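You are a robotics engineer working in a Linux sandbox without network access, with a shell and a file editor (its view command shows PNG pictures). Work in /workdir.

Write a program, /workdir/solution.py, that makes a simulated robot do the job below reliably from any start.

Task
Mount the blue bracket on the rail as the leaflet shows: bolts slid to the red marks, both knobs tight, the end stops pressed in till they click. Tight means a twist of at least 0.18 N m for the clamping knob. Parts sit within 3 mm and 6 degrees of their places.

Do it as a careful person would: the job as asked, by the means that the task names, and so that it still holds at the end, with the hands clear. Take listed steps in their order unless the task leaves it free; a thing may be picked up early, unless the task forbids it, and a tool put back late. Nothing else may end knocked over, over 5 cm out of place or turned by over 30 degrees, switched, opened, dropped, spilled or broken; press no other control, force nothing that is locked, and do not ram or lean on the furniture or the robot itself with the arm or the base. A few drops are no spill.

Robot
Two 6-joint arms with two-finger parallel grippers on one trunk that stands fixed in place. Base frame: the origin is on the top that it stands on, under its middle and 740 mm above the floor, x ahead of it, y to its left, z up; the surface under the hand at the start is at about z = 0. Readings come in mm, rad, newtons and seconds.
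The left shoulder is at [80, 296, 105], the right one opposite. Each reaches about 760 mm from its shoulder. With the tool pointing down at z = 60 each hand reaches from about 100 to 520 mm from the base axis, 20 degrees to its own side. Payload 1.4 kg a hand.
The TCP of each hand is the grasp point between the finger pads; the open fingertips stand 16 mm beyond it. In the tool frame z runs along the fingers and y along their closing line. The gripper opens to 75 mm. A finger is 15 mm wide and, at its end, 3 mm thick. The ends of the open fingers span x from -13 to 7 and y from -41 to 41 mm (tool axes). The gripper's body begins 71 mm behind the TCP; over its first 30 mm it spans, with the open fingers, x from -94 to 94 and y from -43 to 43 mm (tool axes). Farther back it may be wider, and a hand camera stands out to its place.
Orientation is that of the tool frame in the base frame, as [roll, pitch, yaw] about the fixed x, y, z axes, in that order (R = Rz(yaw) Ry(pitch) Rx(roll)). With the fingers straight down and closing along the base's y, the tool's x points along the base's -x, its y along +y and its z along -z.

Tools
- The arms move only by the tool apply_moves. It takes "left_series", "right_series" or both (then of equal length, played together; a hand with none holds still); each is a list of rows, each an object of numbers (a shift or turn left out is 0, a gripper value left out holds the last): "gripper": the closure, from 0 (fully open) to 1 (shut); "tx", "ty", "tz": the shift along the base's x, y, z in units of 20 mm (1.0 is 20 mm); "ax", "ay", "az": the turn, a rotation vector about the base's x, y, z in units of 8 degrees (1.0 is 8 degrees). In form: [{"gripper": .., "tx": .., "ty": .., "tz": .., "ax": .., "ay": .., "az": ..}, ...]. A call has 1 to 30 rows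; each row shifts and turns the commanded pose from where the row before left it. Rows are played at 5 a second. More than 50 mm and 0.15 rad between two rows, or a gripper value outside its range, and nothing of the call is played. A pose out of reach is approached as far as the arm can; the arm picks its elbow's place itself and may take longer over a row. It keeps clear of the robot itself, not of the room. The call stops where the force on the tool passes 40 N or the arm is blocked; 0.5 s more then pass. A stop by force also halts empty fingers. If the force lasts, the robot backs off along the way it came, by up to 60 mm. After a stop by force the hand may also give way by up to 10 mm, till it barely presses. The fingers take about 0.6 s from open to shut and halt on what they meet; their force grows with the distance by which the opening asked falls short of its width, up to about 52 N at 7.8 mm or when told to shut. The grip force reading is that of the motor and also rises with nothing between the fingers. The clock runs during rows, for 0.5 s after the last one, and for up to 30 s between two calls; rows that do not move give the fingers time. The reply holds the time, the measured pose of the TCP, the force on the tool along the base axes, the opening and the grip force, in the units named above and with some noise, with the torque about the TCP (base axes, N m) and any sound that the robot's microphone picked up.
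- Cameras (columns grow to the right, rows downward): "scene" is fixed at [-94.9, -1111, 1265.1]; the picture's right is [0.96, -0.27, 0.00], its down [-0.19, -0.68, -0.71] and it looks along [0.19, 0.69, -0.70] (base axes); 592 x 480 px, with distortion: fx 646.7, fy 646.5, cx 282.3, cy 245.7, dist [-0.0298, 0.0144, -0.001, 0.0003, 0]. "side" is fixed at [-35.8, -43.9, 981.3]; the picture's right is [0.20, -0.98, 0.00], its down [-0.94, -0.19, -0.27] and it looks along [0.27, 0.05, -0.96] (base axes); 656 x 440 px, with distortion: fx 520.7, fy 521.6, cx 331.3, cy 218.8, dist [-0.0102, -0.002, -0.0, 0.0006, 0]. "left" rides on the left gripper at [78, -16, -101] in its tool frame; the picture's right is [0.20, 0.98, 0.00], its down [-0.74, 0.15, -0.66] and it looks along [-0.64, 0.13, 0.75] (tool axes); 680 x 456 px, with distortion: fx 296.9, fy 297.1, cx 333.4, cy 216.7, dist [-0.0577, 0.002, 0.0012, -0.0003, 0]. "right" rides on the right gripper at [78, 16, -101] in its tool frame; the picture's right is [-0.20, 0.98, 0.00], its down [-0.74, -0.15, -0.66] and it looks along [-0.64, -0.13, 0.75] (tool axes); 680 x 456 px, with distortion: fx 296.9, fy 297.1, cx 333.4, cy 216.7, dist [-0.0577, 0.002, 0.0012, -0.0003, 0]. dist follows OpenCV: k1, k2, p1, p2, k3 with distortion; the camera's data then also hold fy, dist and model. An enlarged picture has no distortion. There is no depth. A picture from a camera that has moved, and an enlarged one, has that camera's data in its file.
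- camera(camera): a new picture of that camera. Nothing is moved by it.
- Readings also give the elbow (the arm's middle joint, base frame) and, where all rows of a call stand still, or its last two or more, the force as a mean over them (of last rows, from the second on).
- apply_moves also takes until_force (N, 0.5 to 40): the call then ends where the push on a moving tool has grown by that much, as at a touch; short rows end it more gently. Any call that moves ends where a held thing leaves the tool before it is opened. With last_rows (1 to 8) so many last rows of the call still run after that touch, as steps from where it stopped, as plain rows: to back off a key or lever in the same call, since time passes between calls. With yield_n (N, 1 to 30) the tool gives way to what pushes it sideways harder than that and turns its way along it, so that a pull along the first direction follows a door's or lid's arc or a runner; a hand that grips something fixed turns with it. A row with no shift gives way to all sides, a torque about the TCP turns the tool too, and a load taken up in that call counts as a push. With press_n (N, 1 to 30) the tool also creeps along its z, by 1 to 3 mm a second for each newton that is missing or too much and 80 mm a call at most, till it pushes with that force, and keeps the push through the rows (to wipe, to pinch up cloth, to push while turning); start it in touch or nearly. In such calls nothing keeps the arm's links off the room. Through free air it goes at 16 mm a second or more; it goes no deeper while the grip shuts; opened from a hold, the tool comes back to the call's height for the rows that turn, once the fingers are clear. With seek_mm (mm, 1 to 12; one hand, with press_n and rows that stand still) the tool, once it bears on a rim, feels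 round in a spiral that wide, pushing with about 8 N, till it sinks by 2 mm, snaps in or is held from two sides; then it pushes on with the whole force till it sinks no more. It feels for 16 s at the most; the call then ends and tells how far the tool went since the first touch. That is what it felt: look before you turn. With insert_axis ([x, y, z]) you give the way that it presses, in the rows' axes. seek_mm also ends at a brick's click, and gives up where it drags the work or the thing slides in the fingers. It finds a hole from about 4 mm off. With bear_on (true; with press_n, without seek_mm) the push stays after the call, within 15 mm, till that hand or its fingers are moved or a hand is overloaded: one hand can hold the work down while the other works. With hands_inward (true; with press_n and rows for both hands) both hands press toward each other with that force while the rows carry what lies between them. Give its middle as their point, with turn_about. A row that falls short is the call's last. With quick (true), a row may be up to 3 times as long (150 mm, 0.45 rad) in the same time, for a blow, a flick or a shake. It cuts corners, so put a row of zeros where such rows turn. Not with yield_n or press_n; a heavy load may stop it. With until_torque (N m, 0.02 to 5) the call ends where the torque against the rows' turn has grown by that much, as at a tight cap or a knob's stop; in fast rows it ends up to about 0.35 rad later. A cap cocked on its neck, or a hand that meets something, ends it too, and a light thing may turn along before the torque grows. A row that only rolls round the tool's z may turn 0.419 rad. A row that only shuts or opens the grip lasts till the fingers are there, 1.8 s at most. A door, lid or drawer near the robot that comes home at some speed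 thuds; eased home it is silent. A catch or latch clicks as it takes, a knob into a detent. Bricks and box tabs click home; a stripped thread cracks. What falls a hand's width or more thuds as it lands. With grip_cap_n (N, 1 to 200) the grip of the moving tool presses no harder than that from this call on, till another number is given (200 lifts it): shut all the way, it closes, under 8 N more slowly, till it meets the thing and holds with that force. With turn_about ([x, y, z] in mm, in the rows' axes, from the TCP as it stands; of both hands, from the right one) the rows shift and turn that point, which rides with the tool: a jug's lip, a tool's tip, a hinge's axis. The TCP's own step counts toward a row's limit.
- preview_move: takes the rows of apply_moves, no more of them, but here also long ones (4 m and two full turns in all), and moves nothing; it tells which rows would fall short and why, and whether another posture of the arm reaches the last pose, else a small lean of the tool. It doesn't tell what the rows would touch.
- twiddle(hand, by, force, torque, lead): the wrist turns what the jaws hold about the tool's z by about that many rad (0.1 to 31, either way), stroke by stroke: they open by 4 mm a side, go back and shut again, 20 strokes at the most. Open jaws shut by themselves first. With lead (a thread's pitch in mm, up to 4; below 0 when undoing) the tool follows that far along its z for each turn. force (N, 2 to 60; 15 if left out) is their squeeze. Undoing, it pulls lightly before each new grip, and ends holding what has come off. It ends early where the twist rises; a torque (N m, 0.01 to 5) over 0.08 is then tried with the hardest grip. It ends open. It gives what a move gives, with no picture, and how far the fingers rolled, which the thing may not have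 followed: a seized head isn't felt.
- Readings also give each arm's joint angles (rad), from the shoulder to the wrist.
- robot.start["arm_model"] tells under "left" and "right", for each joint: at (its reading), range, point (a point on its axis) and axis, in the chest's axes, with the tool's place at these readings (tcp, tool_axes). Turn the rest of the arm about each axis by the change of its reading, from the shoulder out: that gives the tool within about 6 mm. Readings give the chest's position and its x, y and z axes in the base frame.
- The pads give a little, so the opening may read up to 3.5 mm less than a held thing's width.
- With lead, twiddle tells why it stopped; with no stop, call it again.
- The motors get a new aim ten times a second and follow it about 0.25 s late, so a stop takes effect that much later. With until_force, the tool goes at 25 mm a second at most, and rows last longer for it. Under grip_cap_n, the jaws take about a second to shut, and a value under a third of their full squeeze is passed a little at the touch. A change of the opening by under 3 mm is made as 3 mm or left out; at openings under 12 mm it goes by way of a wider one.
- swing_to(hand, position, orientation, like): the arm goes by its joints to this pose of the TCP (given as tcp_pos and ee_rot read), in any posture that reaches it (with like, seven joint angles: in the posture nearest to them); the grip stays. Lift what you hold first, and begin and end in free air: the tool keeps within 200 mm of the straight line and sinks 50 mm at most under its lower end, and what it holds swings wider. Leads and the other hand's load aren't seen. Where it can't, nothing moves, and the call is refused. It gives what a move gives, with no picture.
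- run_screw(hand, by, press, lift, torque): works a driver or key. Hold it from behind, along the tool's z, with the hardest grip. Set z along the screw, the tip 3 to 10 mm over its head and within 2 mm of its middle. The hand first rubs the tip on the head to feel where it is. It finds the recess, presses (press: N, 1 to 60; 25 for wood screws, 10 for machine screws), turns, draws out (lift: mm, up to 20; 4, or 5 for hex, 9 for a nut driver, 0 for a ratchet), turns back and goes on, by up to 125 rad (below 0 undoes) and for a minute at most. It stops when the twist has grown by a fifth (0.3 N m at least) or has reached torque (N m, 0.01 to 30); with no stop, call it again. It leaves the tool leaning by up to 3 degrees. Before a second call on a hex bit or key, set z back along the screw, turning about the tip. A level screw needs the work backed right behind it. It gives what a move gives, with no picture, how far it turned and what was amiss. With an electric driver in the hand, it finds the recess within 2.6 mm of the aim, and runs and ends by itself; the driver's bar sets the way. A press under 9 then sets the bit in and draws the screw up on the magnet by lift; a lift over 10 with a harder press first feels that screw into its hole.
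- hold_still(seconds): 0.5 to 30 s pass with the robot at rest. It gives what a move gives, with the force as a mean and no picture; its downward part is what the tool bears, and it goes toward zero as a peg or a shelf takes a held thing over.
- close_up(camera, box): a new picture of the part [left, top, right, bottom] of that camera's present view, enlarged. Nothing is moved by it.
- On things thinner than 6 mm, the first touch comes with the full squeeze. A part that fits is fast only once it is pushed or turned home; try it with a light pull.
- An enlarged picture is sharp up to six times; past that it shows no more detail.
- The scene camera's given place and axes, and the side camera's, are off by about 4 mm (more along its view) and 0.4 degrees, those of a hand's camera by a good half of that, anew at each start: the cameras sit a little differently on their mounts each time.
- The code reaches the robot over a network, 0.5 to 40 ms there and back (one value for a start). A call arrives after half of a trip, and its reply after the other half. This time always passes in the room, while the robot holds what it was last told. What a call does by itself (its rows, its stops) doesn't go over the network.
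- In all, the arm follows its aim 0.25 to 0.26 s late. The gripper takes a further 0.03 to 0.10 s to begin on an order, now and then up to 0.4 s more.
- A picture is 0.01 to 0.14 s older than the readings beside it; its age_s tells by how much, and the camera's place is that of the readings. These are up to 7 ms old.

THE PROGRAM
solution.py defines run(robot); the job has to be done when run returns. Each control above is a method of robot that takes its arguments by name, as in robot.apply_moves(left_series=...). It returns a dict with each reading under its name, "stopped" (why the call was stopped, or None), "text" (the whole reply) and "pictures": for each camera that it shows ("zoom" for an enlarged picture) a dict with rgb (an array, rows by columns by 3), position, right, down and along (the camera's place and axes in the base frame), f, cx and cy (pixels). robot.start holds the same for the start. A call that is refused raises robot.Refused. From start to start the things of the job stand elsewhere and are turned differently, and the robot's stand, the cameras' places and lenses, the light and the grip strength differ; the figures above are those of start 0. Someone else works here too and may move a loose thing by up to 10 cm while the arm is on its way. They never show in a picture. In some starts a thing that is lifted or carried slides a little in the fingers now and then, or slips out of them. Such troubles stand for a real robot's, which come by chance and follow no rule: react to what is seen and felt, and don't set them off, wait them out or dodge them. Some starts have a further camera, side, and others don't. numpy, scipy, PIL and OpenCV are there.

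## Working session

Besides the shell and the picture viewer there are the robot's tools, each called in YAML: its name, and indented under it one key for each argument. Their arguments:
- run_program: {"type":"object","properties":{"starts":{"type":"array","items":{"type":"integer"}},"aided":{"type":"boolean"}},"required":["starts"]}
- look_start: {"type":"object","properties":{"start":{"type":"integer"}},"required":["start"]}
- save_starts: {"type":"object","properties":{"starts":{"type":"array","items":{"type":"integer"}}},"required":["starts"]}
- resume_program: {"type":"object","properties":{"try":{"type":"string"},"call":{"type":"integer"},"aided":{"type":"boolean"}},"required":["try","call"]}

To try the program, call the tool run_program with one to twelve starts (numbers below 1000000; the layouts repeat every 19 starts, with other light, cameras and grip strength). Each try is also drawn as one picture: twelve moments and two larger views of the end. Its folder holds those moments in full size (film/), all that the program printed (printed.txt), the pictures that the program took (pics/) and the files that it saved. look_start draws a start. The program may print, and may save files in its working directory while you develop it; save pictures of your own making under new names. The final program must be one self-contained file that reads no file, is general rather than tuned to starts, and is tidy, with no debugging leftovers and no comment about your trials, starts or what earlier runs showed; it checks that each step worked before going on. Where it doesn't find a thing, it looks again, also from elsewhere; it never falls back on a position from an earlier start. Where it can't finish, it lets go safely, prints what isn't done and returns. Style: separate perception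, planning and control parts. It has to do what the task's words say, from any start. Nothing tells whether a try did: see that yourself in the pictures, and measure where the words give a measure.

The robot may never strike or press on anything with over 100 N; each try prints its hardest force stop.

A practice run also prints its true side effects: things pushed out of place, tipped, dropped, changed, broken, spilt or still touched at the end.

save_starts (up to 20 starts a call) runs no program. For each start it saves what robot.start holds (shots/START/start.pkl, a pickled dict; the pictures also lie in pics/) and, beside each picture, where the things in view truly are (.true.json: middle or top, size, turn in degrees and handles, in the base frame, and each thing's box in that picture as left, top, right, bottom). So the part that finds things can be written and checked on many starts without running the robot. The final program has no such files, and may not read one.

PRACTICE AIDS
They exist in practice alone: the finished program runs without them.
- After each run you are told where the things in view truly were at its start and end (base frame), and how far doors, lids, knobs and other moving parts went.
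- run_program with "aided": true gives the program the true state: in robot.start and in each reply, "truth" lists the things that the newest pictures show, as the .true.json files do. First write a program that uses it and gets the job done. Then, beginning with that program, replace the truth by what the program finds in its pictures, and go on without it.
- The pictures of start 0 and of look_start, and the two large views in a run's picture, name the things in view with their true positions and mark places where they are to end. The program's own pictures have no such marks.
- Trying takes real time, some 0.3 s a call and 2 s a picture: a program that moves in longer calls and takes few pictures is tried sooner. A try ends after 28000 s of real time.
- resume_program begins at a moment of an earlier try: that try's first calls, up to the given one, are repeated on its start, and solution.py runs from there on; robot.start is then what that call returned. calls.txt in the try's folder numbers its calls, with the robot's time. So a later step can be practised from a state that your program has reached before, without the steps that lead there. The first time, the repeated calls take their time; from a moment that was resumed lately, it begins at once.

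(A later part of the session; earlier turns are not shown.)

```bash
cd /workdir && cat src/c_perception.py
```

```text
# =============================================================================
# PERCEPTION: colours, coarse search and exact fits of known shapes in pictures
# =============================================================================

CREASE = np.cos(50 * DEG)
SHAPE_ERROR = 0.12


def chroma(image):
    """Warmth runs from blue over grey to wood; hue from gold over wood and brown to red."""
    red, green, blue = np.moveaxis(np.log(image + np.float32(8)), -1, 0)
    return red - blue, red - 2 * green + blue


def wood_chroma(picture):
    """The table's warmth and hue, from a picture whose upper half shows mostly the table."""
    warmth, hue = chroma(picture["rgb"][:len(picture["rgb"]) // 2])
    wooden = warmth > 0.7 * np.percentile(warmth, 75)
    return float(np.median(warmth[wooden])), float(np.median(hue[wooden]))


def colour_evidence(image, wood):
    """For each colour, how likely each pixel is to show it."""
    warmth, hue = chroma(image)
    hue, level = hue - wood[1], image.max(2)
    maps = np.full((WOOD + 1, *level.shape), 0.5, np.float32)
    maps[RED] = expit((hue - 0.45) / 0.05) * expit((warmth - 0.2) / 0.05)
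    maps[GOLD] = expit((-hue - 0.25) / 0.04) * expit((warmth - 0.2) / 0.05)
    maps[BLUE] = expit((-warmth - 0.25) / 0.05)
    grey = expit((0.55 * wood[0] - warmth) / 0.04) * (1 - maps[BLUE])
    maps[DARK] = grey * (0.4 + 0.6 * expit((110 - level) / 12))
    maps[METAL] = grey * expit((level - 75) / 10)
    wooden = np.clip(1 - grey - maps[RED] - maps[GOLD] - maps[BLUE], 0, 1)
    maps[BROWN] = wooden * expit((hue - 0.09) / 0.025)
    maps[WOOD] = wooden
    return maps


def stated_pose(picture):
    axes = np.array([picture["right"], picture["down"], picture["along"]], float).T
    return pose(Rotation.from_matrix(axes).as_matrix(), picture["position"])


def sample(image, pixels, outside=None):
    pixels = pixels.astype(np.float32)
    border = cv2.BORDER_REPLICATE if outside is None else cv2.BORDER_CONSTANT
    return cv2.remap(image, pixels[..., 0], pixels[..., 1], cv2.INTER_LINEAR, borderMode=border,
                     borderValue=outside or 0)


class Lens:
    """A camera's place and its projection."""

    def __init__(self, picture, camera_pose):
        self.pose, self.focal = camera_pose, float(picture["f"])
        self.middle = np.array([picture["cx"], picture["cy"]], float)
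        self.size = np.array(picture["rgb"].shape[1::-1])

    @property
    def eye(self):
        return self.pose[:3, 3]

    def project(self, points):
        local = transform(inverse(self.pose), points)
        return local[..., :2] / np.maximum(local[..., 2:], 1) * self.focal + self.middle

    def rays(self, pixels):
        return unit(np.c_[(pixels - self.middle) / self.focal, np.ones(len(pixels))]) @ self.pose[:3, :3].T

    def on_level(self, pixels, height):
        rays = self.rays(pixels)
        return self.eye + rays * ((height - self.eye[2]) / np.minimum(rays[:, 2:], -1e-3))

    def shows(self, points, margin=4):
        pixels = self.project(points)
        ahead = (points - self.eye) @ self.pose[:3, 2] > 10
        return ahead & (pixels > margin).all(-1) & (pixels < self.size - margin).all(-1)


class View(Lens):
    """A picture without distortion, with its colours and the bodies of the hand that took it."""

    def __init__(self, picture, camera_pose, wood, hand):
        super().__init__(picture, camera_pose)
        rgb, self.hand = np.ascontiguousarray(picture["rgb"]), hand
        if picture.get("dist") is not None:
            old, new = (np.array([[self.focal, 0, self.middle[0]], [0, fy, self.middle[1]], [0, 0, 1]])
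                        for fy in (picture.get("fy", self.focal), self.focal))
            rgb = cv2.undistort(rgb, old, np.array(picture["dist"], float), None, new)
        self.image = cv2.GaussianBlur(rgb.astype(np.float32), (0, 0), 0.7)
        self.colours = colour_evidence(self.image, wood)

    def silhouette(self, bodies):
        """The colour that these bodies give each pixel; later solids cover earlier ones."""
        canvas = np.zeros(self.size[::-1], np.uint8)
        for shape, T in bodies:
            for solid in shape.solids:
                corners = self.ahead(transform(T, solid.edges))
                if len(corners):
                    paint(canvas, self.project(corners), solid.colour)
        return canvas

    def ahead(self, edges):
        """The ends of the parts of these edges that lie before the camera."""
        depth = (edges - self.eye) @ self.pose[:3, 2] - 20
        cut = depth.prod(1) < 0
        share = depth[cut, :1] / (depth[cut, :1] - depth[cut, 1:])
        return np.vstack([edges[depth >= 0], edges[cut, 0] + share * (edges[cut, 1] - edges[cut, 0])])

    def hidden(self, others, margin=2):
        covered = self.silhouette([*others, *self.hand]) > 0
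        return cv2.dilate(covered.astype(np.uint8), np.ones((2 * margin + 1,) * 2)) > 0


def paint(canvas, pixels, value):
    hull = cv2.convexHull(np.int32(np.clip(pixels, -100000, 100000) * 16))
    cv2.fillConvexPoly(canvas, hull, int(value), shift=4)


def cast(bodies, eye, rays):
    """The first hit of each ray: distance, normal, colour and the number of the body."""
    n = len(rays)
    depth, normal, colour, owner = np.full(n, np.inf), np.zeros((n, 3)), np.zeros(n, int), np.full(n, -1)
    for k, (shape, T) in enumerate(bodies):
        d, facing, c = shape.cast(transform(inverse(T), eye), rays @ T[:3, :3])
        first = d < depth
        depth[first], normal[first], colour[first], owner[first] = d[first], facing[first] @ T[:3, :3].T, c[first], k
    return depth, normal, colour, owner


class Outline:
    """Points on the visible edges of a shape, and the picture's edges within reach of each."""

    def __init__(self, shape, T, view, others, reach, spacing=4):
        self.view = view
        points, across = self.spread(shape, T, spacing)
        placed = transform(T, points)
        pixels, distance = view.project(placed), length(placed - view.eye)
        beside = view.rays(np.r_[pixels - 0.4 * across, pixels + 0.4 * across])
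        depth, normal, colour, owner = (a.reshape(2, len(points), *a.shape[1:])
                                        for a in cast([(shape, T), *others, *view.hand], view.eye, beside))
        slack, own = 0.3 + 2.4 * distance / view.focal, owner == 0
        on_shape = (own & (abs(depth - distance) < slack)).any(0) | (own[0] != own[1])
        depth = np.minimum(depth, 1e6)
        marked = ((colour[0] != colour[1]) | ((normal[0] * normal[1]).sum(1) < CREASE)
                  | (abs(depth[0] - depth[1]) > 2 * slack + 1))
        use = on_shape & marked & (np.minimum(depth.max(0), (depth + 2.5 * own).min(0)) > distance - slack)
        self.points, self.pixels, self.across = points[use], pixels[use], across[use]
        self.offsets, self.weights = np.zeros((2, 0, 1))
        if use.any():
            self.match(np.where(own | (colour[0] == colour[1]), colour, UNKNOWN)[:, use], reach)

    def spread(self, shape, T, spacing):
        """Evenly spaced points on contours and creases, and the direction across each in the picture."""
        eye = transform(inverse(T), self.view.eye)
        facing = np.einsum("ekj,ej->ek", shape.edge_normals, eye - shape.edges[:, 0]) > 0
        crease = (shape.edge_normals[:, 0] * shape.edge_normals[:, 1]).sum(1) < CREASE
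        contour = (facing[:, 0] != facing[:, 1]) & ~shape.edge_of_hole
        edges = shape.edges[contour | crease & (facing.any(1) | shape.edge_of_hole)]
        ends = self.view.project(transform(T, edges))
        run = ends[:, 1] - ends[:, 0]
        total = np.r_[0, np.cumsum(np.minimum(length(run), 1200))]
        at = np.arange(spacing / 2, total[-1], spacing)
        k = np.searchsorted(total, at) - 1
        share = (at - total[k]) / (total[k + 1] - total[k])
        points = edges[k, 0] + share[:, None] * (edges[k, 1] - edges[k, 0])
        shown = self.view.shows(transform(T, points))
        return points[shown], (unit(run[k])[:, ::-1] * (-1, 1))[shown]

    def match(self, colours, reach):
        """Weigh the edges across each point by their contrast and by the colours on their sides."""
        steps = np.arange(-reach - 2, reach + 3)
        line = self.pixels[:, None] + steps[:, None] * self.across[:, None]
        along = 1.5 * self.across[:, None, ::-1] * (1, -1)
        profile = sum(sample(self.view.image, line + k * along) for k in (-1, 0, 1)) / 3
        slope = length(profile[:, 2:] - profile[:, :-2]) / 2
        before, here, after = slope[:, :-2], slope[:, 1:-1], slope[:, 2:]
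        peak = (here >= before) & (here > after)
        self.offsets = steps[2:-2] + peak * 0.5 * (before - after) / np.minimum(before - 2 * here + after, -1e-6)
        contrast = (here / (length(profile[:, 2:-2]) + 60)) ** 2
        column, row = np.moveaxis(np.clip(np.rint(line), 0, self.view.size - 1).astype(int), -1, 0)
        evidence = self.view.colours[colours[..., None], row, column]
        rise = evidence[..., 4:] - evidence[..., :-4]
        fitting = np.where((colours[0] == colours[1])[:, None], 0.7, np.clip(0.45 + rise[1] - rise[0], 0.1, 1))
        self.weights = peak * fitting * contrast / (contrast + 0.05 ** 2)

    def pull(self, T, pivot, blur):
        """Per point: how far the nearby edges lie, how well they show, and its motion per twist."""
        placed, view = transform(T, self.points), self.view
        gaps = self.offsets - ((view.project(placed) - self.pixels) * self.across).sum(1)[:, None]
        near = self.weights * np.exp(-0.5 * (gaps / blur) ** 2)
        total = near.sum(1)
        local = transform(inverse(view.pose), placed)
        gain = np.c_[self.across, -(self.across * local[:, :2]).sum(1) / local[:, 2]] * view.focal / local[:, 2:]
        gain = gain @ view.pose[:3, :3].T
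        return ((near * gaps).sum(1) / np.maximum(total, 1e-9), total / (total + 0.15) * np.sqrt(near.max(1)),
                np.c_[gain, np.cross(placed - pivot, gain)])


@dataclass
class Sighting:
    pose: np.ndarray
    support: float        # the share of its outline that lies on edges of the picture
    strain: float         # how far it is from where it was expected, in squared spreads
    colouring: float = 0  # how much better its colour fits inside it than around it

    @property
    def score(self):
        return self.support + 0.4 * self.colouring - 0.005 * min(self.strain, 16)


def fit(shape, T, views, others, spread, frame=None, reaches=(12, 6, 3)):
    """Move a shape from T until its edges lie on the pictures' edges.

    The six spreads say how far it may be off, along and about the axes of the frame. Its distance
    from the camera is judged by its size, which is trusted only as far as the shape is exact.
    """
    start = frame = pose(p=transform(T, shape.centre)) if frame is None else frame
    in_frame, axes = inverse(frame) @ T, np.kron(np.eye(2), frame[:3, :3])
    doubt = np.r_[transform(T, shape.centre) - views[0].eye, 0, 0, 0] * SHAPE_ERROR / shape.radius
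    stiffness = np.linalg.inv(axes @ np.diag(np.square(spread)) @ axes.T + np.outer(doubt, doubt))
    for reach in reaches:
        outlines = [Outline(shape, frame @ in_frame, view, others, reach) for view in views]
        if sum(len(outline.points) for outline in outlines) < 12:
            return Sighting(T, 0.0, 0.0)
        for blur in np.array([0.5, 0.5, 0.4, 0.4, 0.3, 0.3]) * reach:
            gap, weight, motion = map(np.concatenate,
                                      zip(*[o.pull(frame @ in_frame, frame[:3, 3], blur) for o in outlines]))
            weighted = motion.T * weight / (6 * blur ** 2)
            frame = nudged(frame, np.linalg.solve(weighted @ motion + stiffness,
                                                  weighted @ gap + stiffness @ difference(start, frame)))
    off = difference(start, frame)
    frame = nudged(frame, doubt * (doubt @ stiffness @ off))
    return Sighting(frame @ in_frame, float(weight.mean()), float(off @ stiffness @ off))


def colouring(kind, T, view, hidden):
    """The evidence for a thing's colours inside its silhouette, less that just around it."""
    painted = view.silhouette([(kind.shape, T)])
    band = max(3, int(3 * view.focal / length(T[:3, 3] - view.eye)))
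    around = cv2.dilate(painted, np.ones((2 * band + 1,) * 2)) > 0
    inside, around = (painted > 0) & ~hidden, around & (painted == 0) & ~hidden
    if inside.sum() < 20:
        return 0.0
    own = view.colours[(painted[inside], *np.nonzero(inside))].mean()
    return float(own - (view.colours[kind.colour][around].mean() if around.any() else 0))


def coarse_poses(kind, views, hidden, seed, radius, rests):
    """Match silhouettes of all rests and yaws on a level plane; the best come first.

    The seed is a point of the top that the thing lies on, within the radius of its middle.
    """
    shape, eye = kind.shape, views[0].eye
    step, level = shape.radius / 30, seed[2] + (shape.centre[2] - shape.low[2])
    half, reach = 45, int(radius / step) + 1
    ticks = np.arange(-half - reach, half + reach + 1) * step
    plane = np.dstack([*np.meshgrid(ticks + seed[0], ticks + seed[1]), np.full((len(ticks),) * 2, level)])
    pixels = [view.project(plane) for view in views]
    seen = sum(sample((~h).astype(np.float32), p, 0) for h, p in zip(hidden, pixels))
    maps = {colour: sum(sample((view.colours[colour] - 0.4) * ~h, p, 0) for view, h, p in zip(views, hidden, pixels))
            / np.maximum(seen, 1) for colour in {solid.colour for solid in shape.solids}}
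    found = []
    for rest in rests:
        span = 2 * np.pi / (kind.folds if rest[1] % 180 == 0 else 1)
        for yaw in np.arange(0, span - 1e-6, min(10 * DEG, 7 / shape.radius)):
            T, template = kind.resting(rest, yaw, seed), np.zeros((2 * half + 1,) * 2, np.uint8)
            for solid in shape.solids:
                rays = transform(T, solid.corners) - eye
                shadow = eye + rays * (level - eye[2]) / np.minimum(rays[:, 2:], -1)
                paint(template, (shadow - seed)[:, :2] / step + half, solid.colour)
            match = sum(cv2.matchTemplate(evidence, np.float32(template == colour), cv2.TM_CCORR)
                        for colour, evidence in maps.items())
            _, best, _, at = cv2.minMaxLoc(match)
            if best > 0:
                found.append((best, moved(T, np.r_[(np.array(at) - reach) * step, 0])))
    return [T for _, T in sorted(found, key=lambda pair: -pair[0])]


def pose_gap(kind, A, B):
    """How far the corners of a thing are apart between two poses, its symmetry aside."""
    corners = kind.shape.corners
    return length(transform(A @ kind.alike(), corners) - transform(B, corners)).max(1).min()


def nearest_alike(kind, T, like):
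    """Of the poses that look the same as T, the one turned most like another."""
    alike = T @ kind.alike()
    return alike[(alike[:, :3, :3] * like[:3, :3]).sum((1, 2)).argmax()]


def locate(kind, views, others, seed, radius, spread, tries=5, reach=2.5):
    """The best sighting of a thing that lies in any of its ways within a radius of the seed."""
    hidden = [view.hidden(others) for view in views]
    tried, best = [], Sighting(np.eye(4), 0.0, 0.0)
    for T in coarse_poses(kind, views, hidden, seed, radius, kind.rests):
        new_rest = all(abs(T[2, 2] - B[2, 2]) > 1e-3 for B in tried)
        if new_rest or len(tried) < tries and all(pose_gap(kind, T, B) > kind.shape.radius / 12 for B in tried):
            tried.append(T)
            found = sight(kind, T, views, others, spread, reach=reach, hidden=hidden[0])
            best = max(best, found, key=lambda s: s.score)
    return best


def settled(kind, found, view, others):
    """The sighting with the part put square on the nearest top, unless it is seen to lean."""
    T, centre = found.pose, transform(found.pose, kind.shape.centre)
    ups = np.vstack([kind.alike()[:, :3, :3] @ turn(axis, tilt * DEG)[2, :3] for axis, tilt in kind.rests])
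    up = ups[(ups @ T[2, :3]).argmax()]
    T = pose(aligning(T[:3, :3] @ up, Z) @ T[:3, :3])
    T = moved(T, centre - transform(T, kind.shape.centre))
    rise = min(np.array(kind.heights) - transform(T, kind.shape.corners)[:, 2].min(), key=abs)
    if abs(rise) > 7 or angle_between(up, found.pose[2, :3]) > 15 * DEG:
        return found
    ray = centre - view.eye
    square = sight(kind, moved(T, ray * rise / ray[2]), [view], others, (3, 3, 1.2, 0.008, 0.008, 0.1), reach=1)
    return square if square.support > found.support - 0.05 and square.strain < 25 else found


def sight(kind, T, views, others, spread, frame=None, reach=2.5, hidden=None):
    """Fit a thing whose edges lie within a reach (in mm) of those at T, and judge the fit."""
    view = views[0]
    scale = view.focal / length(transform(T, kind.shape.centre) - view.eye)
    finest = max(3, 0.8 * scale)
    widest = max(1.5 * finest, reach * scale)
    reaches = np.rint(np.geomspace(widest, finest, 2 + int(np.log2(widest / finest)))).astype(int)
    found = fit(kind.shape, T, views, others, spread, frame, reaches)
    found.colouring = colouring(kind, found.pose, view, view.hidden(others) if hidden is None else hidden)
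    return found


def patches(kind, view, hidden, level, least=0.1):
    """The places on a level plane of patches that have a thing's colour and about its size."""
    mask = ((view.colours[kind.colour] > 0.5) & ~hidden).astype(np.uint8)
    mask = cv2.morphologyEx(mask, cv2.MORPH_CLOSE, np.ones((3, 3)))
    _, _, stats, middles = cv2.connectedComponentsWithStats(mask)
    if len(stats) < 2:
        return np.zeros((0, 3))
    places = view.on_level(middles[1:], level)
    depth = (places - view.eye) @ view.pose[:3, 2]
    full = np.prod(np.sort(kind.shape.high - kind.shape.low)[1:])
    share = stats[1:, cv2.CC_STAT_AREA] * (depth / view.focal) ** 2 / full
    order = np.argsort(abs(np.log(share / 0.7)))
    return places[order][((share > least) & (share < 3))[order]]
```

```bash
cd /workdir && cat src/d_planning.py
```

```text
# =============================================================================
# PLANNING: kinematics, clearance, viewpoints, paths, grasps and transfers
# =============================================================================

DOWN = turn(Y, np.pi)          # the tool pointing down, its camera towards the robot
PAD = np.array([-1.0, 0, 0])   # the middle of the fingertips in the tool's x
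JOINT_MARGIN = 0.07
WRIST = np.arange(6) >= 3
STIFFNESS = np.where(WRIST, 12500.0, 80000.0)   # of the joints, in N mm per rad
HARDEST_PUSH = 30.0
RAISE = 40.0                   # how far the hand comes down to a thing and goes up from it
SPARE_OPENING = 12.0
LOBE = 30 * DEG
TURNING_OPENING = 37.5         # of the fingers as they go back round a knob
CELL = 10.0
CELLS = np.dstack(np.meshgrid(np.arange(0, 560, CELL), np.arange(-660, 660, CELL), [0.0], indexing="ij"))


class Chain:
    """An arm's kinematics: a turning base, three parallel joints, then wrist yaw and roll."""

    def __init__(self, start, side):
        model = start["arm_model"][side]
        used = [k for k, axis in enumerate(model["axis"]) if any(axis)]
        chest = pose(np.array(start["chest axes"], float).T, start["chest position"])
        self.at, self.limits = np.array(model["at"])[used], np.array(model["range"])[used]
        self.points = transform(chest, np.array(model["point"])[used])
        self.axes = unit(np.array(model["axis"])[used] @ chest[:3, :3].T)
        self.home = chest @ pose(Rotation.from_matrix(np.array(model["tool_axes"]).T).as_matrix(), model["tcp"])
        self.wrist = self.points[5] + self.axes[5] * ((self.points[4] - self.points[5]) @ self.axes[5])

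    def corrected(self, stand, flange):
        """This chain with its stand and its tool moved a little."""
        chain = copy.copy(self)
        chain.points, chain.wrist = transform(stand, self.points), transform(stand, self.wrist)
        chain.axes, chain.home = self.axes @ stand[:3, :3].T, stand @ self.home @ flange
        return chain

    def forward(self, q, joints=6):
        """The tool's pose; for fewer joints, the motion that these give to the rest of the arm."""
        T = np.eye(4)
        for k in range(joints):
            T = T @ turn(self.axes[k], q[..., k] - self.at[k], self.points[k])
        return T @ self.home if joints == 6 else T

    def inverse(self, T):
        """The joint angles with the elbow up; NaN where the pose is too far."""
        (up, pitch, _, _, yaw, roll), (base, shoulder, elbow, hinge, _, _) = self.axes, self.points
        motion = T @ inverse(self.home)
        swing = angle_about(up, self.wrist - base, transform(motion, self.wrist) - base)
        motion = turn(up, -swing, base) @ motion
        R = motion[..., :3, :3]
        aside = (np.arcsin(np.clip(R @ roll @ pitch, -1, 1)) - np.arcsin(roll @ pitch)) * np.sign(
            np.cross(yaw, roll) @ pitch)
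        dip = angle_about(pitch, roll, R @ roll)
        rolled = angle_about(roll, pitch, (turn(yaw, -aside) @ turn(pitch, -dip))[..., :3, :3] @ R @ pitch)
        span = transform(motion, self.wrist) - transform(turn(pitch, dip), self.wrist - hinge) - shoulder
        upper, fore = elbow - shoulder, hinge - elbow
        cosine = (length(span) ** 2 - upper @ upper - fore @ fore) / (2 * length(upper) * length(fore))
        bend = np.arccos(np.where(abs(cosine) < 1, cosine, np.nan)) - angle_about(pitch, upper, fore)
        lean = angle_about(pitch, upper + transform(turn(pitch, bend), fore), span)
        return wrapped(self.at + np.stack([swing, lean, bend, dip - lean - bend, aside, rolled], -1))


def finger_points():
    """Points over the surface of the finger on the +y side, densest at the tip."""
    points = []
    for z in (16, 14.5, 11, 7, 3, -2.3, -8, -14, -20, -28, -35, -42, -48, -57, -70):
        x0, x1, y0, y1 = (np.interp(-z, -FINGER_CUTS[:, 0], FINGER_CUTS[:, k]) for k in range(1, 5))
        points.append(grid(np.linspace(x0, x1, 2 + int((x1 - x0) / (6 + (16 - z) / 5))), (y0, y1), (z,)))
    return np.vstack(points)


FINGER_POINTS = finger_points()
HAND_BALLS = np.vstack([
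    grid(np.linspace(-88, 2, 6), (-37, 0, 37), (-79,), (8,)),
    [(-44, 0, -110, 34), (-44, 0, -140, 34), (-44, 0, -170, 48), (10, 0, -122, 12), (45, 0, -118, 18)]])


def room(points, radii, bodies, table=0.0, far=40.0):
    """The least gap between a set of balls and the table or any of the bodies."""
    gaps = np.minimum(points[..., 2] - table, far + radii)
    for shape, T in bodies:
        corners = transform(T, shape.corners)
        near = points[..., 2] < corners[:, 2].max() + far + radii
        local = transform(inverse(T), points[near])
        reach = far + np.broadcast_to(radii, near.shape)[near, None]
        inside = ((local > shape.low - reach) & (local < shape.high + reach)).all(1)
        near[near] = inside
        gaps[near] = np.minimum(gaps[near], shape.distance(local[inside]))
    return (gaps - radii).min(-1)


class ArmModel:
    """What the planner knows of an arm.

    The robot reads and commands poses by the nominal chain. The planner works with the
    calibrated chain and with true joint angles, which are the readings plus offsets.
    """

    def __init__(self, chain, mount):
        self.nominal, self.chain, self.mount, self.offsets = chain, chain, mount, np.zeros(6)

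    @property
    def base(self):
        return self.chain.points[0] * (1, 1, 0)

    def leeway(self, q):
        """How far the joints are from their ends; negative or NaN when out of reach."""
        low, high = self.chain.limits.T + self.offsets
        return np.minimum(np.minimum(q - low, high - q).min(-1), q[..., 2] - 0.3) - JOINT_MARGIN

    def clearance(self, q, opening, bodies, floor=-500.0, load=None, table=0.0):
        """The least gap between the arm and the bodies; the fingertips may come close to the floor."""
        tool = self.chain.forward(q)
        half = np.broadcast_to(opening, q.shape[:-1])[..., None, None] / 2
        fingers = np.concatenate([(FINGER_POINTS + half * Y) * (1, s, 1) for s in SIDES], -2)
        allowance = 0.03 * (FINGERTIP - np.tile(FINGER_POINTS[:, 2], 2))
        fingers = transform(tool, fingers)
        tips = allowance < 0.3
        fingers[..., tips, 2] = np.maximum(fingers[..., tips, 2], np.asarray(floor)[..., None] + 5)
        balls = np.vstack([HAND_BALLS, np.r_[self.mount[:3, 3] - 12 * self.mount[:3, 2], 18]])
        if load is not None:
            balls = np.vstack([balls, np.c_[load, np.zeros(len(load))]])
        forearm = np.linspace(self.chain.points[2], self.chain.points[3], 5)[2:]
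        points = [fingers, transform(tool, balls[:, :3]), transform(self.chain.forward(q, 3), forearm)]
        return room(np.concatenate(points, -2), np.r_[allowance, balls[:, 3] + 3, np.full(3, 50)], bodies, table)

    def effort(self, tools, opening, bodies, floor=-500.0, least=1.0):
        """A cost for each tool pose: high near joint ends and obstacles, infinite where it can't be taken."""
        q = self.chain.inverse(tools)
        leeway, cost = self.leeway(q), np.full(tools.shape[:-2], np.inf)
        ok = leeway > 0
        if ok.any():
            opening, floor = (np.broadcast_to(a, ok.shape)[ok] for a in (opening, floor))
            gap = self.clearance(q[ok], opening, bodies, floor)
            cost[ok] = np.where(gap > least, 8 / (1 + np.maximum(gap, 0)) + 0.1 / (0.05 + leeway[ok]), np.inf)
        return cost

    def levers(self, q):
        """How fast the fingertips sink as each joint turns."""
        tips = [transform(self.chain.forward(q[..., None, :] + d), (0, 0, FINGERTIP)) for d in (np.zeros(6), 0.001 * np.eye(6))]
        return (tips[0] - tips[1])[..., 2] / 0.001

    def post_as_read(self):
        """The robot keeps clear of its post by its readings, so the post seems to stand there too."""
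        tool = moved(turn(Z, heading(-self.base)) @ DOWN, (110, 0, 75))
        return POST.shape, tool @ inverse(self.nominal.forward(self.chain.inverse(tool) - self.offsets))

    def ready(self, bearing):
        """A raised, drawn-in posture that faces the given way."""
        q = np.r_[0, -0.15, 1.55, 1.35, np.pi / 2, 0]
        swing = wrapped(bearing - heading(self.chain.wrist - self.base)) * self.chain.axes[0, 2]
        return q + np.r_[self.chain.at[0] + swing, np.zeros(5)]

    def line(self, A, B, step):
        """Joint angles along the straight way of the tool from A to B."""
        twist = difference(B, A)
        rows = int(max(length(twist[:3]), 150 * length(twist[3:])) / step) + 1
        return self.chain.inverse(nudged(A, np.linspace(0, 1, rows + 1)[1:, None] * twist))

    def path(self, start, goal, opening, bodies, load=None):
        """The corners of a clear way between two postures, or None."""
        far = length((self.chain.forward(start) - self.chain.forward(goal))[:3, 3]) > 50

        def lifts(q):
            drawn_in = np.r_[q[0], self.ready(0)[1:5], q[5]]
            raised = [q - (0, angle, 0, 0, 0, 0) for angle in (0, 0.12, 0.3)]
            return [r for r in raised if not far or self.chain.forward(r)[2, 3] > 100] + [drawn_in]

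        wanted = min(15, self.clearance(np.array([start, goal]), opening, bodies, load=load).min() - 1)
        ways = [np.array([start, a, b, goal]) for a in lifts(start) for b in lifts(goal)]
        for way in sorted(ways, key=lambda way: length(np.diff(way, axis=0)).sum()):
            dense = np.vstack([np.linspace(a, b, 2 + int(abs(b - a).max() / 0.03)) for a, b in zip(way, way[1:])])
            if self.clearance(dense, opening, bodies, load=load).min() >= wanted:
                return way
        return None

    def viewpoints(self, target, distance, opening, bodies, screens, near, least):
        """Postures, best first, from which the camera sees a point clear of the fingers."""
        yaw, pitch, roll = grid(np.arange(0, 360, 15), (-15, 0, 15, 30), (-25, 0, 25)).T * DEG
        tools = turn(Z, yaw) @ DOWN @ turn(Y, pitch) @ turn(X, roll)
        ray = unit(np.array([0, 0, 85]) - self.mount[:3, 3])
        tools = moved(tools, target - transform(tools, self.mount[:3, 3] + distance * ray))
        q, slant = self.chain.inverse(tools), angle_between(tools[:, :3, :3] @ ray, -Z)
        cost = self.effort(tools, opening, bodies, least=least) + 4 * slant ** 2 + 0.5 * length(q - near)
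        for k in np.argsort(cost)[:np.isfinite(cost).sum()]:
            eye = transform(tools[k], self.mount[:3, 3])
            if cast(screens, eye, unit(target - eye)[None])[0][0] > distance - 25:
                yield q[k]


def far_apart(postures, start, count):
    """Some of the postures that differ as much as can be, in a short order from the start."""
    chosen, way = [start], [start]
    for _ in range(min(count, len(postures))):
        gaps = length((postures[:, None] - chosen) * (1.5, 2, 2, 2, 2, 0.6)).min(1)
        chosen.append(postures[gaps.argmax()])
    del chosen[0]
    while chosen:
        way.append(chosen.pop(length(np.array(chosen) - way[-1]).argmin()))
    return way[1:]


class Scene:
    """What is known of the table: the rail, the parts on it, loose parts and everything else."""

    def __init__(self, arms):
        self.fixed = [Thing(POST, np.eye(4))] + [Thing(FOOT, pose(p=arm.base)) for arm in arms]
        self.leaflet = self.rail = None
        self.boards, self.loose = [], []
        self.bare = np.zeros(CELLS.shape[:2], bool)
        self.mounted = {}   # (kind, end): pose in the rail's frame

    def on_rail(self, rail=None, skip=()):
        rail = self.rail if rail is None else rail
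        return [(kind.shape, rail @ T) for (kind, end), T in self.mounted.items() if (kind, end) not in skip]

    def standing(self, skip=()):
        """Every body on the table; `skip` names loose things, boards or (kind, end) pairs to leave out."""
        things = self.fixed + self.boards + self.loose + ([self.leaflet] if self.leaflet else [])
        rail = [] if self.rail is None else [(RAIL.shape, self.rail)] + self.on_rail(skip=skip)
        return [thing.body for thing in things if thing not in skip] + rail

    def obstacles(self, arm, skip=()):
        """Until the leaflet has been seen, the far side of the table counts as taken."""
        unseen = [] if self.leaflet else [(LEAFLET.shape, shift(390, y) @ turn(Z, -np.pi / 2)) for y in (-200, 200)]
        return self.standing(skip) + unseen + [arm.post_as_read()]

    def level(self, place, margin=0.0):
        """The height of the top under a place, with the boards taken wider by a margin."""
        point = np.r_[place[:2], BOARD_TOP / 2]
        inside = [(abs(transform(inverse(board.pose), point))[:2] < board.kind.shape.high[:2] + margin).all()
                  for board in self.boards]
        return BOARD_TOP if any(inside) else 0.0


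class Grasps:
    """The ways to take a part, its symmetry aside, as tool poses in the part's frame."""

    STEP = 7.5

    def __init__(self, *families):
        """Each family: the point pinched, turns about z, width, depth past that point, greatest lean."""
        rows = [(point, yaw, width, depth, lean) for point, yaws, width, depth, most in families
                for yaw in yaws for lean in np.arange(-most, most + 1, self.STEP)]
        points, yaws, self.widths, self.depths, leans = (np.array(column, float) for column in zip(*rows))
        pads = PAD + (FINGERTIP - self.depths)[:, None] * Z
        self.tools = pose(p=points) @ turn(Z, yaws * DEG) @ turn(Y, leans * DEG) @ DOWN @ pose(p=-pads)
        alike = (yaws[:, None] == yaws) & (self.widths[:, None] == self.widths)
        self.lean_gap = np.where(alike, abs(leans[:, None] - leans), np.inf)


GRASPS = {
    BOLT: Grasps(((0, 0, 25.5), range(0, 180, 30), 10, 6, 90)),
    BRACKET: Grasps(((0, 29, 32), (0, 180), 5, 9, 15)),
    WASHER: Grasps(((0, 0, 2), (0,), 24, 4, 0)),
    KNOB: Grasps(((0, 0, 18), (0,), 31, 5.5, 180)),
    STOP: Grasps(((0, 0, 8), (0,), 32, 5, 180), ((0, 0, 8), (90,), 14, 5, 180))}


TURNING_GRASP = Grasps(((0, 0, 18), (0,), 31, 3, 0)).tools[0]


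def place_of(kind, end):
    """Where a part belongs, in the rail's frame."""
    if kind is BRACKET:
        return shift(z=RAIL_TOP)
    if kind is STOP:
        return shift(end * STOP_PLACE, 0, RAIL_TOP)
    height = {BOLT: SLOT_FLOOR, WASHER: RAIL_TOP + PLATE, KNOB: RAIL_TOP + PLATE + WASHER_HEIGHT}[kind]
    return shift(end * MARK, 0, height)


def route_of(kind, end):
    """Poses, in the rail's frame, that a part passes on the way to its place."""
    place = place_of(kind, end)
    if kind is BOLT:
        return np.array([shift(end * x, 0, SLOT_FLOOR + z) for x, z in
                         ((LANDING, 30), (LANDING, 0), (SLOT_END, 0), (65, 0), (MARK, 0), (MARK, 30))])
    return pose(p=np.outer((40, 20, 4.5 if kind is WASHER else 0), Z)) @ place


def route_costs(arm, kind, route, grasps, widths, bodies):
    """For each symmetric turn of the part and each grasp: the cost of taking it along a route."""
    tools = route[:, None, None] @ kind.alike()[:, None] @ grasps
    lean = angle_between(tools[0, ..., :3, 2], -Z)
    cost, ok = np.full(lean.shape, np.inf), lean < 24 * DEG
    openings = np.broadcast_to(widths, ok.shape)[ok] + 8
    efforts = arm.effort(tools[:, ok], openings, bodies, least=0.0)
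    cost[ok] = efforts.max(0) + 25 * lean[ok] ** 2
    return cost


def pick_costs(arm, kind, T, floor, bodies):
    """For each grasp of a part that lies on a floor: the cost and the tool's pose."""
    grasps = GRASPS[kind]
    tools = T @ kind.alike()[:, None] @ grasps.tools
    lean, skew = angle_between(tools[..., :3, 2], -Z), abs(tools[..., 2, 1])
    corners = FINGER_POINTS[FINGER_POINTS[:, 2] > 10]
    lowest = transform(tools, corners * (1, 0, 1))[..., 2].min(-1) - skew * (grasps.widths + SPARE_OPENING) / 2
    back = np.maximum(floor + 0.6 - lowest, 0) / np.maximum(np.cos(lean), 0.1)
    tools = tools @ pose(p=-back[..., None] * Z)
    ok = (lean < 54 * DEG) & (skew < 0.3) & (grasps.depths - back > 1.2)
    cost = np.where(ok, 2 * lean ** 2 + 25 * skew ** 2 + 0.3 * back, np.inf)
    for lift, spare, share in ((0, SPARE_OPENING, 1), (RAISE, SPARE_OPENING, 0.3), (15, SPARE_OPENING, 0), (0, 0, 0)):
        ok = np.isfinite(cost)
        openings = np.broadcast_to(grasps.widths, ok.shape)[ok] + spare
        effort = arm.effort(moved(tools[ok], lift * Z), openings, bodies, floor)
        cost[ok] += np.where(np.isfinite(effort), share * np.minimum(effort, 99), np.inf)
    best, each = cost.argmin(0), np.arange(cost.shape[1])
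    return cost[best, each], tools[best, each]


def plan_stroke(arm, place, grasp, bodies):
    """The best clockwise run of turns about a place's z that the tool can go through in a grasp.

    Returns its cost and its angles, which are a lobe of the knob apart.
    """
    angles = -np.arange(72) * LOBE / 3
    q = arm.chain.inverse(place @ turn(Z, angles) @ grasp)
    free = (arm.leeway(q) > 0) & (abs(np.diff(q, axis=0, append=q[-1:])).max(1) < LOBE)
    gap = np.full(len(q), -np.inf)
    gap[free] = arm.clearance(q[free], TURNING_OPENING, bodies)
    runs = [(6 / lobes + np.interp(gap[k:k + 3 * lobes + 1].min(), (-0.5, 0.5, 2, 4), (99, 6, 1.2, 0)),
             angles[k:k + 3 * lobes + 1:3]) for lobes in range(1, 6) for k in range(36)]
    return min(runs, key=lambda run: run[0])


def plan_presses(scene, arms, end):
    """Arms and tool poses in the rail's frame, best first, to press an end stop with the shut fingertips.

    A soft arm pushes by a command far past the touch, and that command too has to clear the robot's post.
    """
    yaw, pitch, roll = grid(np.arange(0, 360, 15), (-12, 0, 12), (-12, 0, 12)).T * DEG
    top = transform(scene.mounted[STOP, end], STOP.shape.high * Z)
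    tools = pose(p=top) @ turn(Z, yaw) @ DOWN @ turn(Y, pitch) @ turn(X, roll) @ shift(z=-FINGERTIP)
    plans = []
    for arm in arms:
        bodies = scene.obstacles(arm, [(STOP, end)])
        cost = sum(arm.effort(scene.rail @ shift(z=z) @ tools, 0, bodies, least=4) for z in (0, RAISE))
        for k in np.flatnonzero(np.isfinite(cost)):
            q = arm.chain.inverse(scene.rail @ tools[k])
            command = q + HARDEST_PUSH * arm.levers(q) / STIFFNESS
            gap = arm.clearance(command, 0, [arm.post_as_read()], table=-500)
            if arm.leeway(command) > 0:
                plans.append((cost[k] + 25 * (pitch[k] ** 2 + roll[k] ** 2) + 0.3 * max(20 - gap, 0), arm, tools[k], gap))
    return [plan for plan in sorted(plans, key=lambda plan: plan[0])]


@dataclass
class Transfer:
    arm: ArmModel
    grasp: np.ndarray      # the tool's pose in the part's frame
    width: float
    cost: float
    end: int = 0           # the end of the rail that the part goes to
    relay: np.ndarray = None   # or the tool's pose where it is set down to be taken anew


def free_spots(scene, arms, part, count=2):
    """Roomy places of bare table for a part: some for each arm, some that both reach."""
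    spots = CELLS[scene.bare] + 5 * Z
    bodies = scene.obstacles(arms[0], [part])
    gap = np.min([shape.distance(transform(inverse(T), spots)) for shape, T in bodies], 0)
    unseen = cv2.distanceTransform(np.pad(scene.bare, 1).astype(np.uint8), cv2.DIST_L2, 3)[1:-1, 1:-1]
    gap = np.minimum(gap, CELL * unseen[scene.bare] + 15) - part.kind.shape.radius
    strain = [np.maximum(abs(length(spots - arm.base) - 300) - 50, 0) for arm in arms]
    chosen = []
    for awkward in (*strain, np.max(strain, 0)):
        worth = np.where(gap > 8, np.minimum(gap, 70) - 0.4 * awkward - 0.03 * length(spots - part.centre), -np.inf)
        for _ in range(count):
            for spot in chosen:
                worth[length(spots - spot) < 70] = -np.inf
            if len(spots) and np.isfinite(worth.max()):
                chosen.append(spots[worth.argmax()] * (1, 1, 0))
    return chosen


def plan_transfer(scene, arms, part, ends, biases=()):
    """The next move of a part: straight to the rail if it can go there, else to a better pose.

    `biases` pairs earlier transfers with an extra cost for grasps like theirs.
    """
    kind, grasps = part.kind, GRASPS[part.kind]
    bodies = [scene.obstacles(arm, [part]) for arm in arms]
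    floor = BOARD_TOP * (transform(part.pose, kind.shape.corners)[:, 2].min() > BOARD_TOP - 5)
    pick, tools = map(np.array, zip(*[pick_costs(arm, kind, part.pose, floor, b) for arm, b in zip(arms, bodies)]))
    for earlier, extra in biases:
        a = arms.index(earlier.arm)
        turned = np.trace((part.pose @ earlier.grasp)[:3, :3].T @ tools[a, :, :3, :3], axis1=-2, axis2=-1)
        pick[a] += extra * (turned > (2.9 if extra > 0 else 2.99))
    goal = np.array([[route_costs(arm, kind, scene.rail @ route_of(kind, end), grasps.tools, grasps.widths, b).min(0)
                      for arm, b in zip(arms, bodies)] for end in ends])
    total, onward = pick + goal.min(0), None
    if not total.min() < 12 and np.isfinite(pick).any():
        onward, relays = relay_costs(scene, arms, part, bodies, goal.min(0))
        total = pick + np.minimum(goal.min(0), onward)
    a, g = np.unravel_index(total.argmin(), total.shape)
    if not np.isfinite(total[a, g]):
        return None
    transfer = Transfer(arms[a], inverse(part.pose) @ tools[a, g], grasps.widths[g], total[a, g])
    if onward is not None and onward[a, g] < goal[:, a, g].min():
        transfer.relay = relays[a, g]
    else:
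        transfer.end = ends[goal[:, a, g].argmin()]
    return transfer


def relay_costs(scene, arms, part, bodies, goal):
    """For each arm and grasp: the cost to the rail by way of the table, and where to set the part down.

    A part may be set down a little tilted, since it settles by itself.
    """
    kind, grasps = part.kind, GRASPS[part.kind]
    rests = kind.rests[:2] if kind is not BRACKET else kind.rests[:1]
    states = [kind.resting(rest, yaw, spot) for spot in free_spots(scene, arms, part) for rest in rests
              for yaw in np.arange(0, 360 / (1 if rest[1] else kind.folds), 30) * DEG]
    if not states:
        return np.full(goal.shape, np.inf), None
    found = [[pick_costs(arm, kind, T, 0.0, b) for T in states] for arm, b in zip(arms, bodies)]
    pick, tools = (np.array([[pair[k] for pair in row] for row in found]) for k in (0, 1))
    tilted = np.where(grasps.lean_gap <= 2 * grasps.STEP, (grasps.lean_gap / 6) ** 2, np.inf)
    like = np.array([[(row + tilted).argmin(1) for row in rows] for rows in pick])
    put = np.take_along_axis(pick, like, 2) + tilted[np.arange(len(tilted)), like] + 5
    onward = np.full(goal.shape, np.inf)
    for _ in range(4):
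        remaining = (pick + np.minimum(goal, onward)[:, None]).min((0, 2))
        via = put + remaining[:, None]
        onward = via.min(1)
    arm, grasp = np.indices(goal.shape)
    state = via.argmin(1)
    return onward, tools[arm, state, like[arm, state, grasp]]
```

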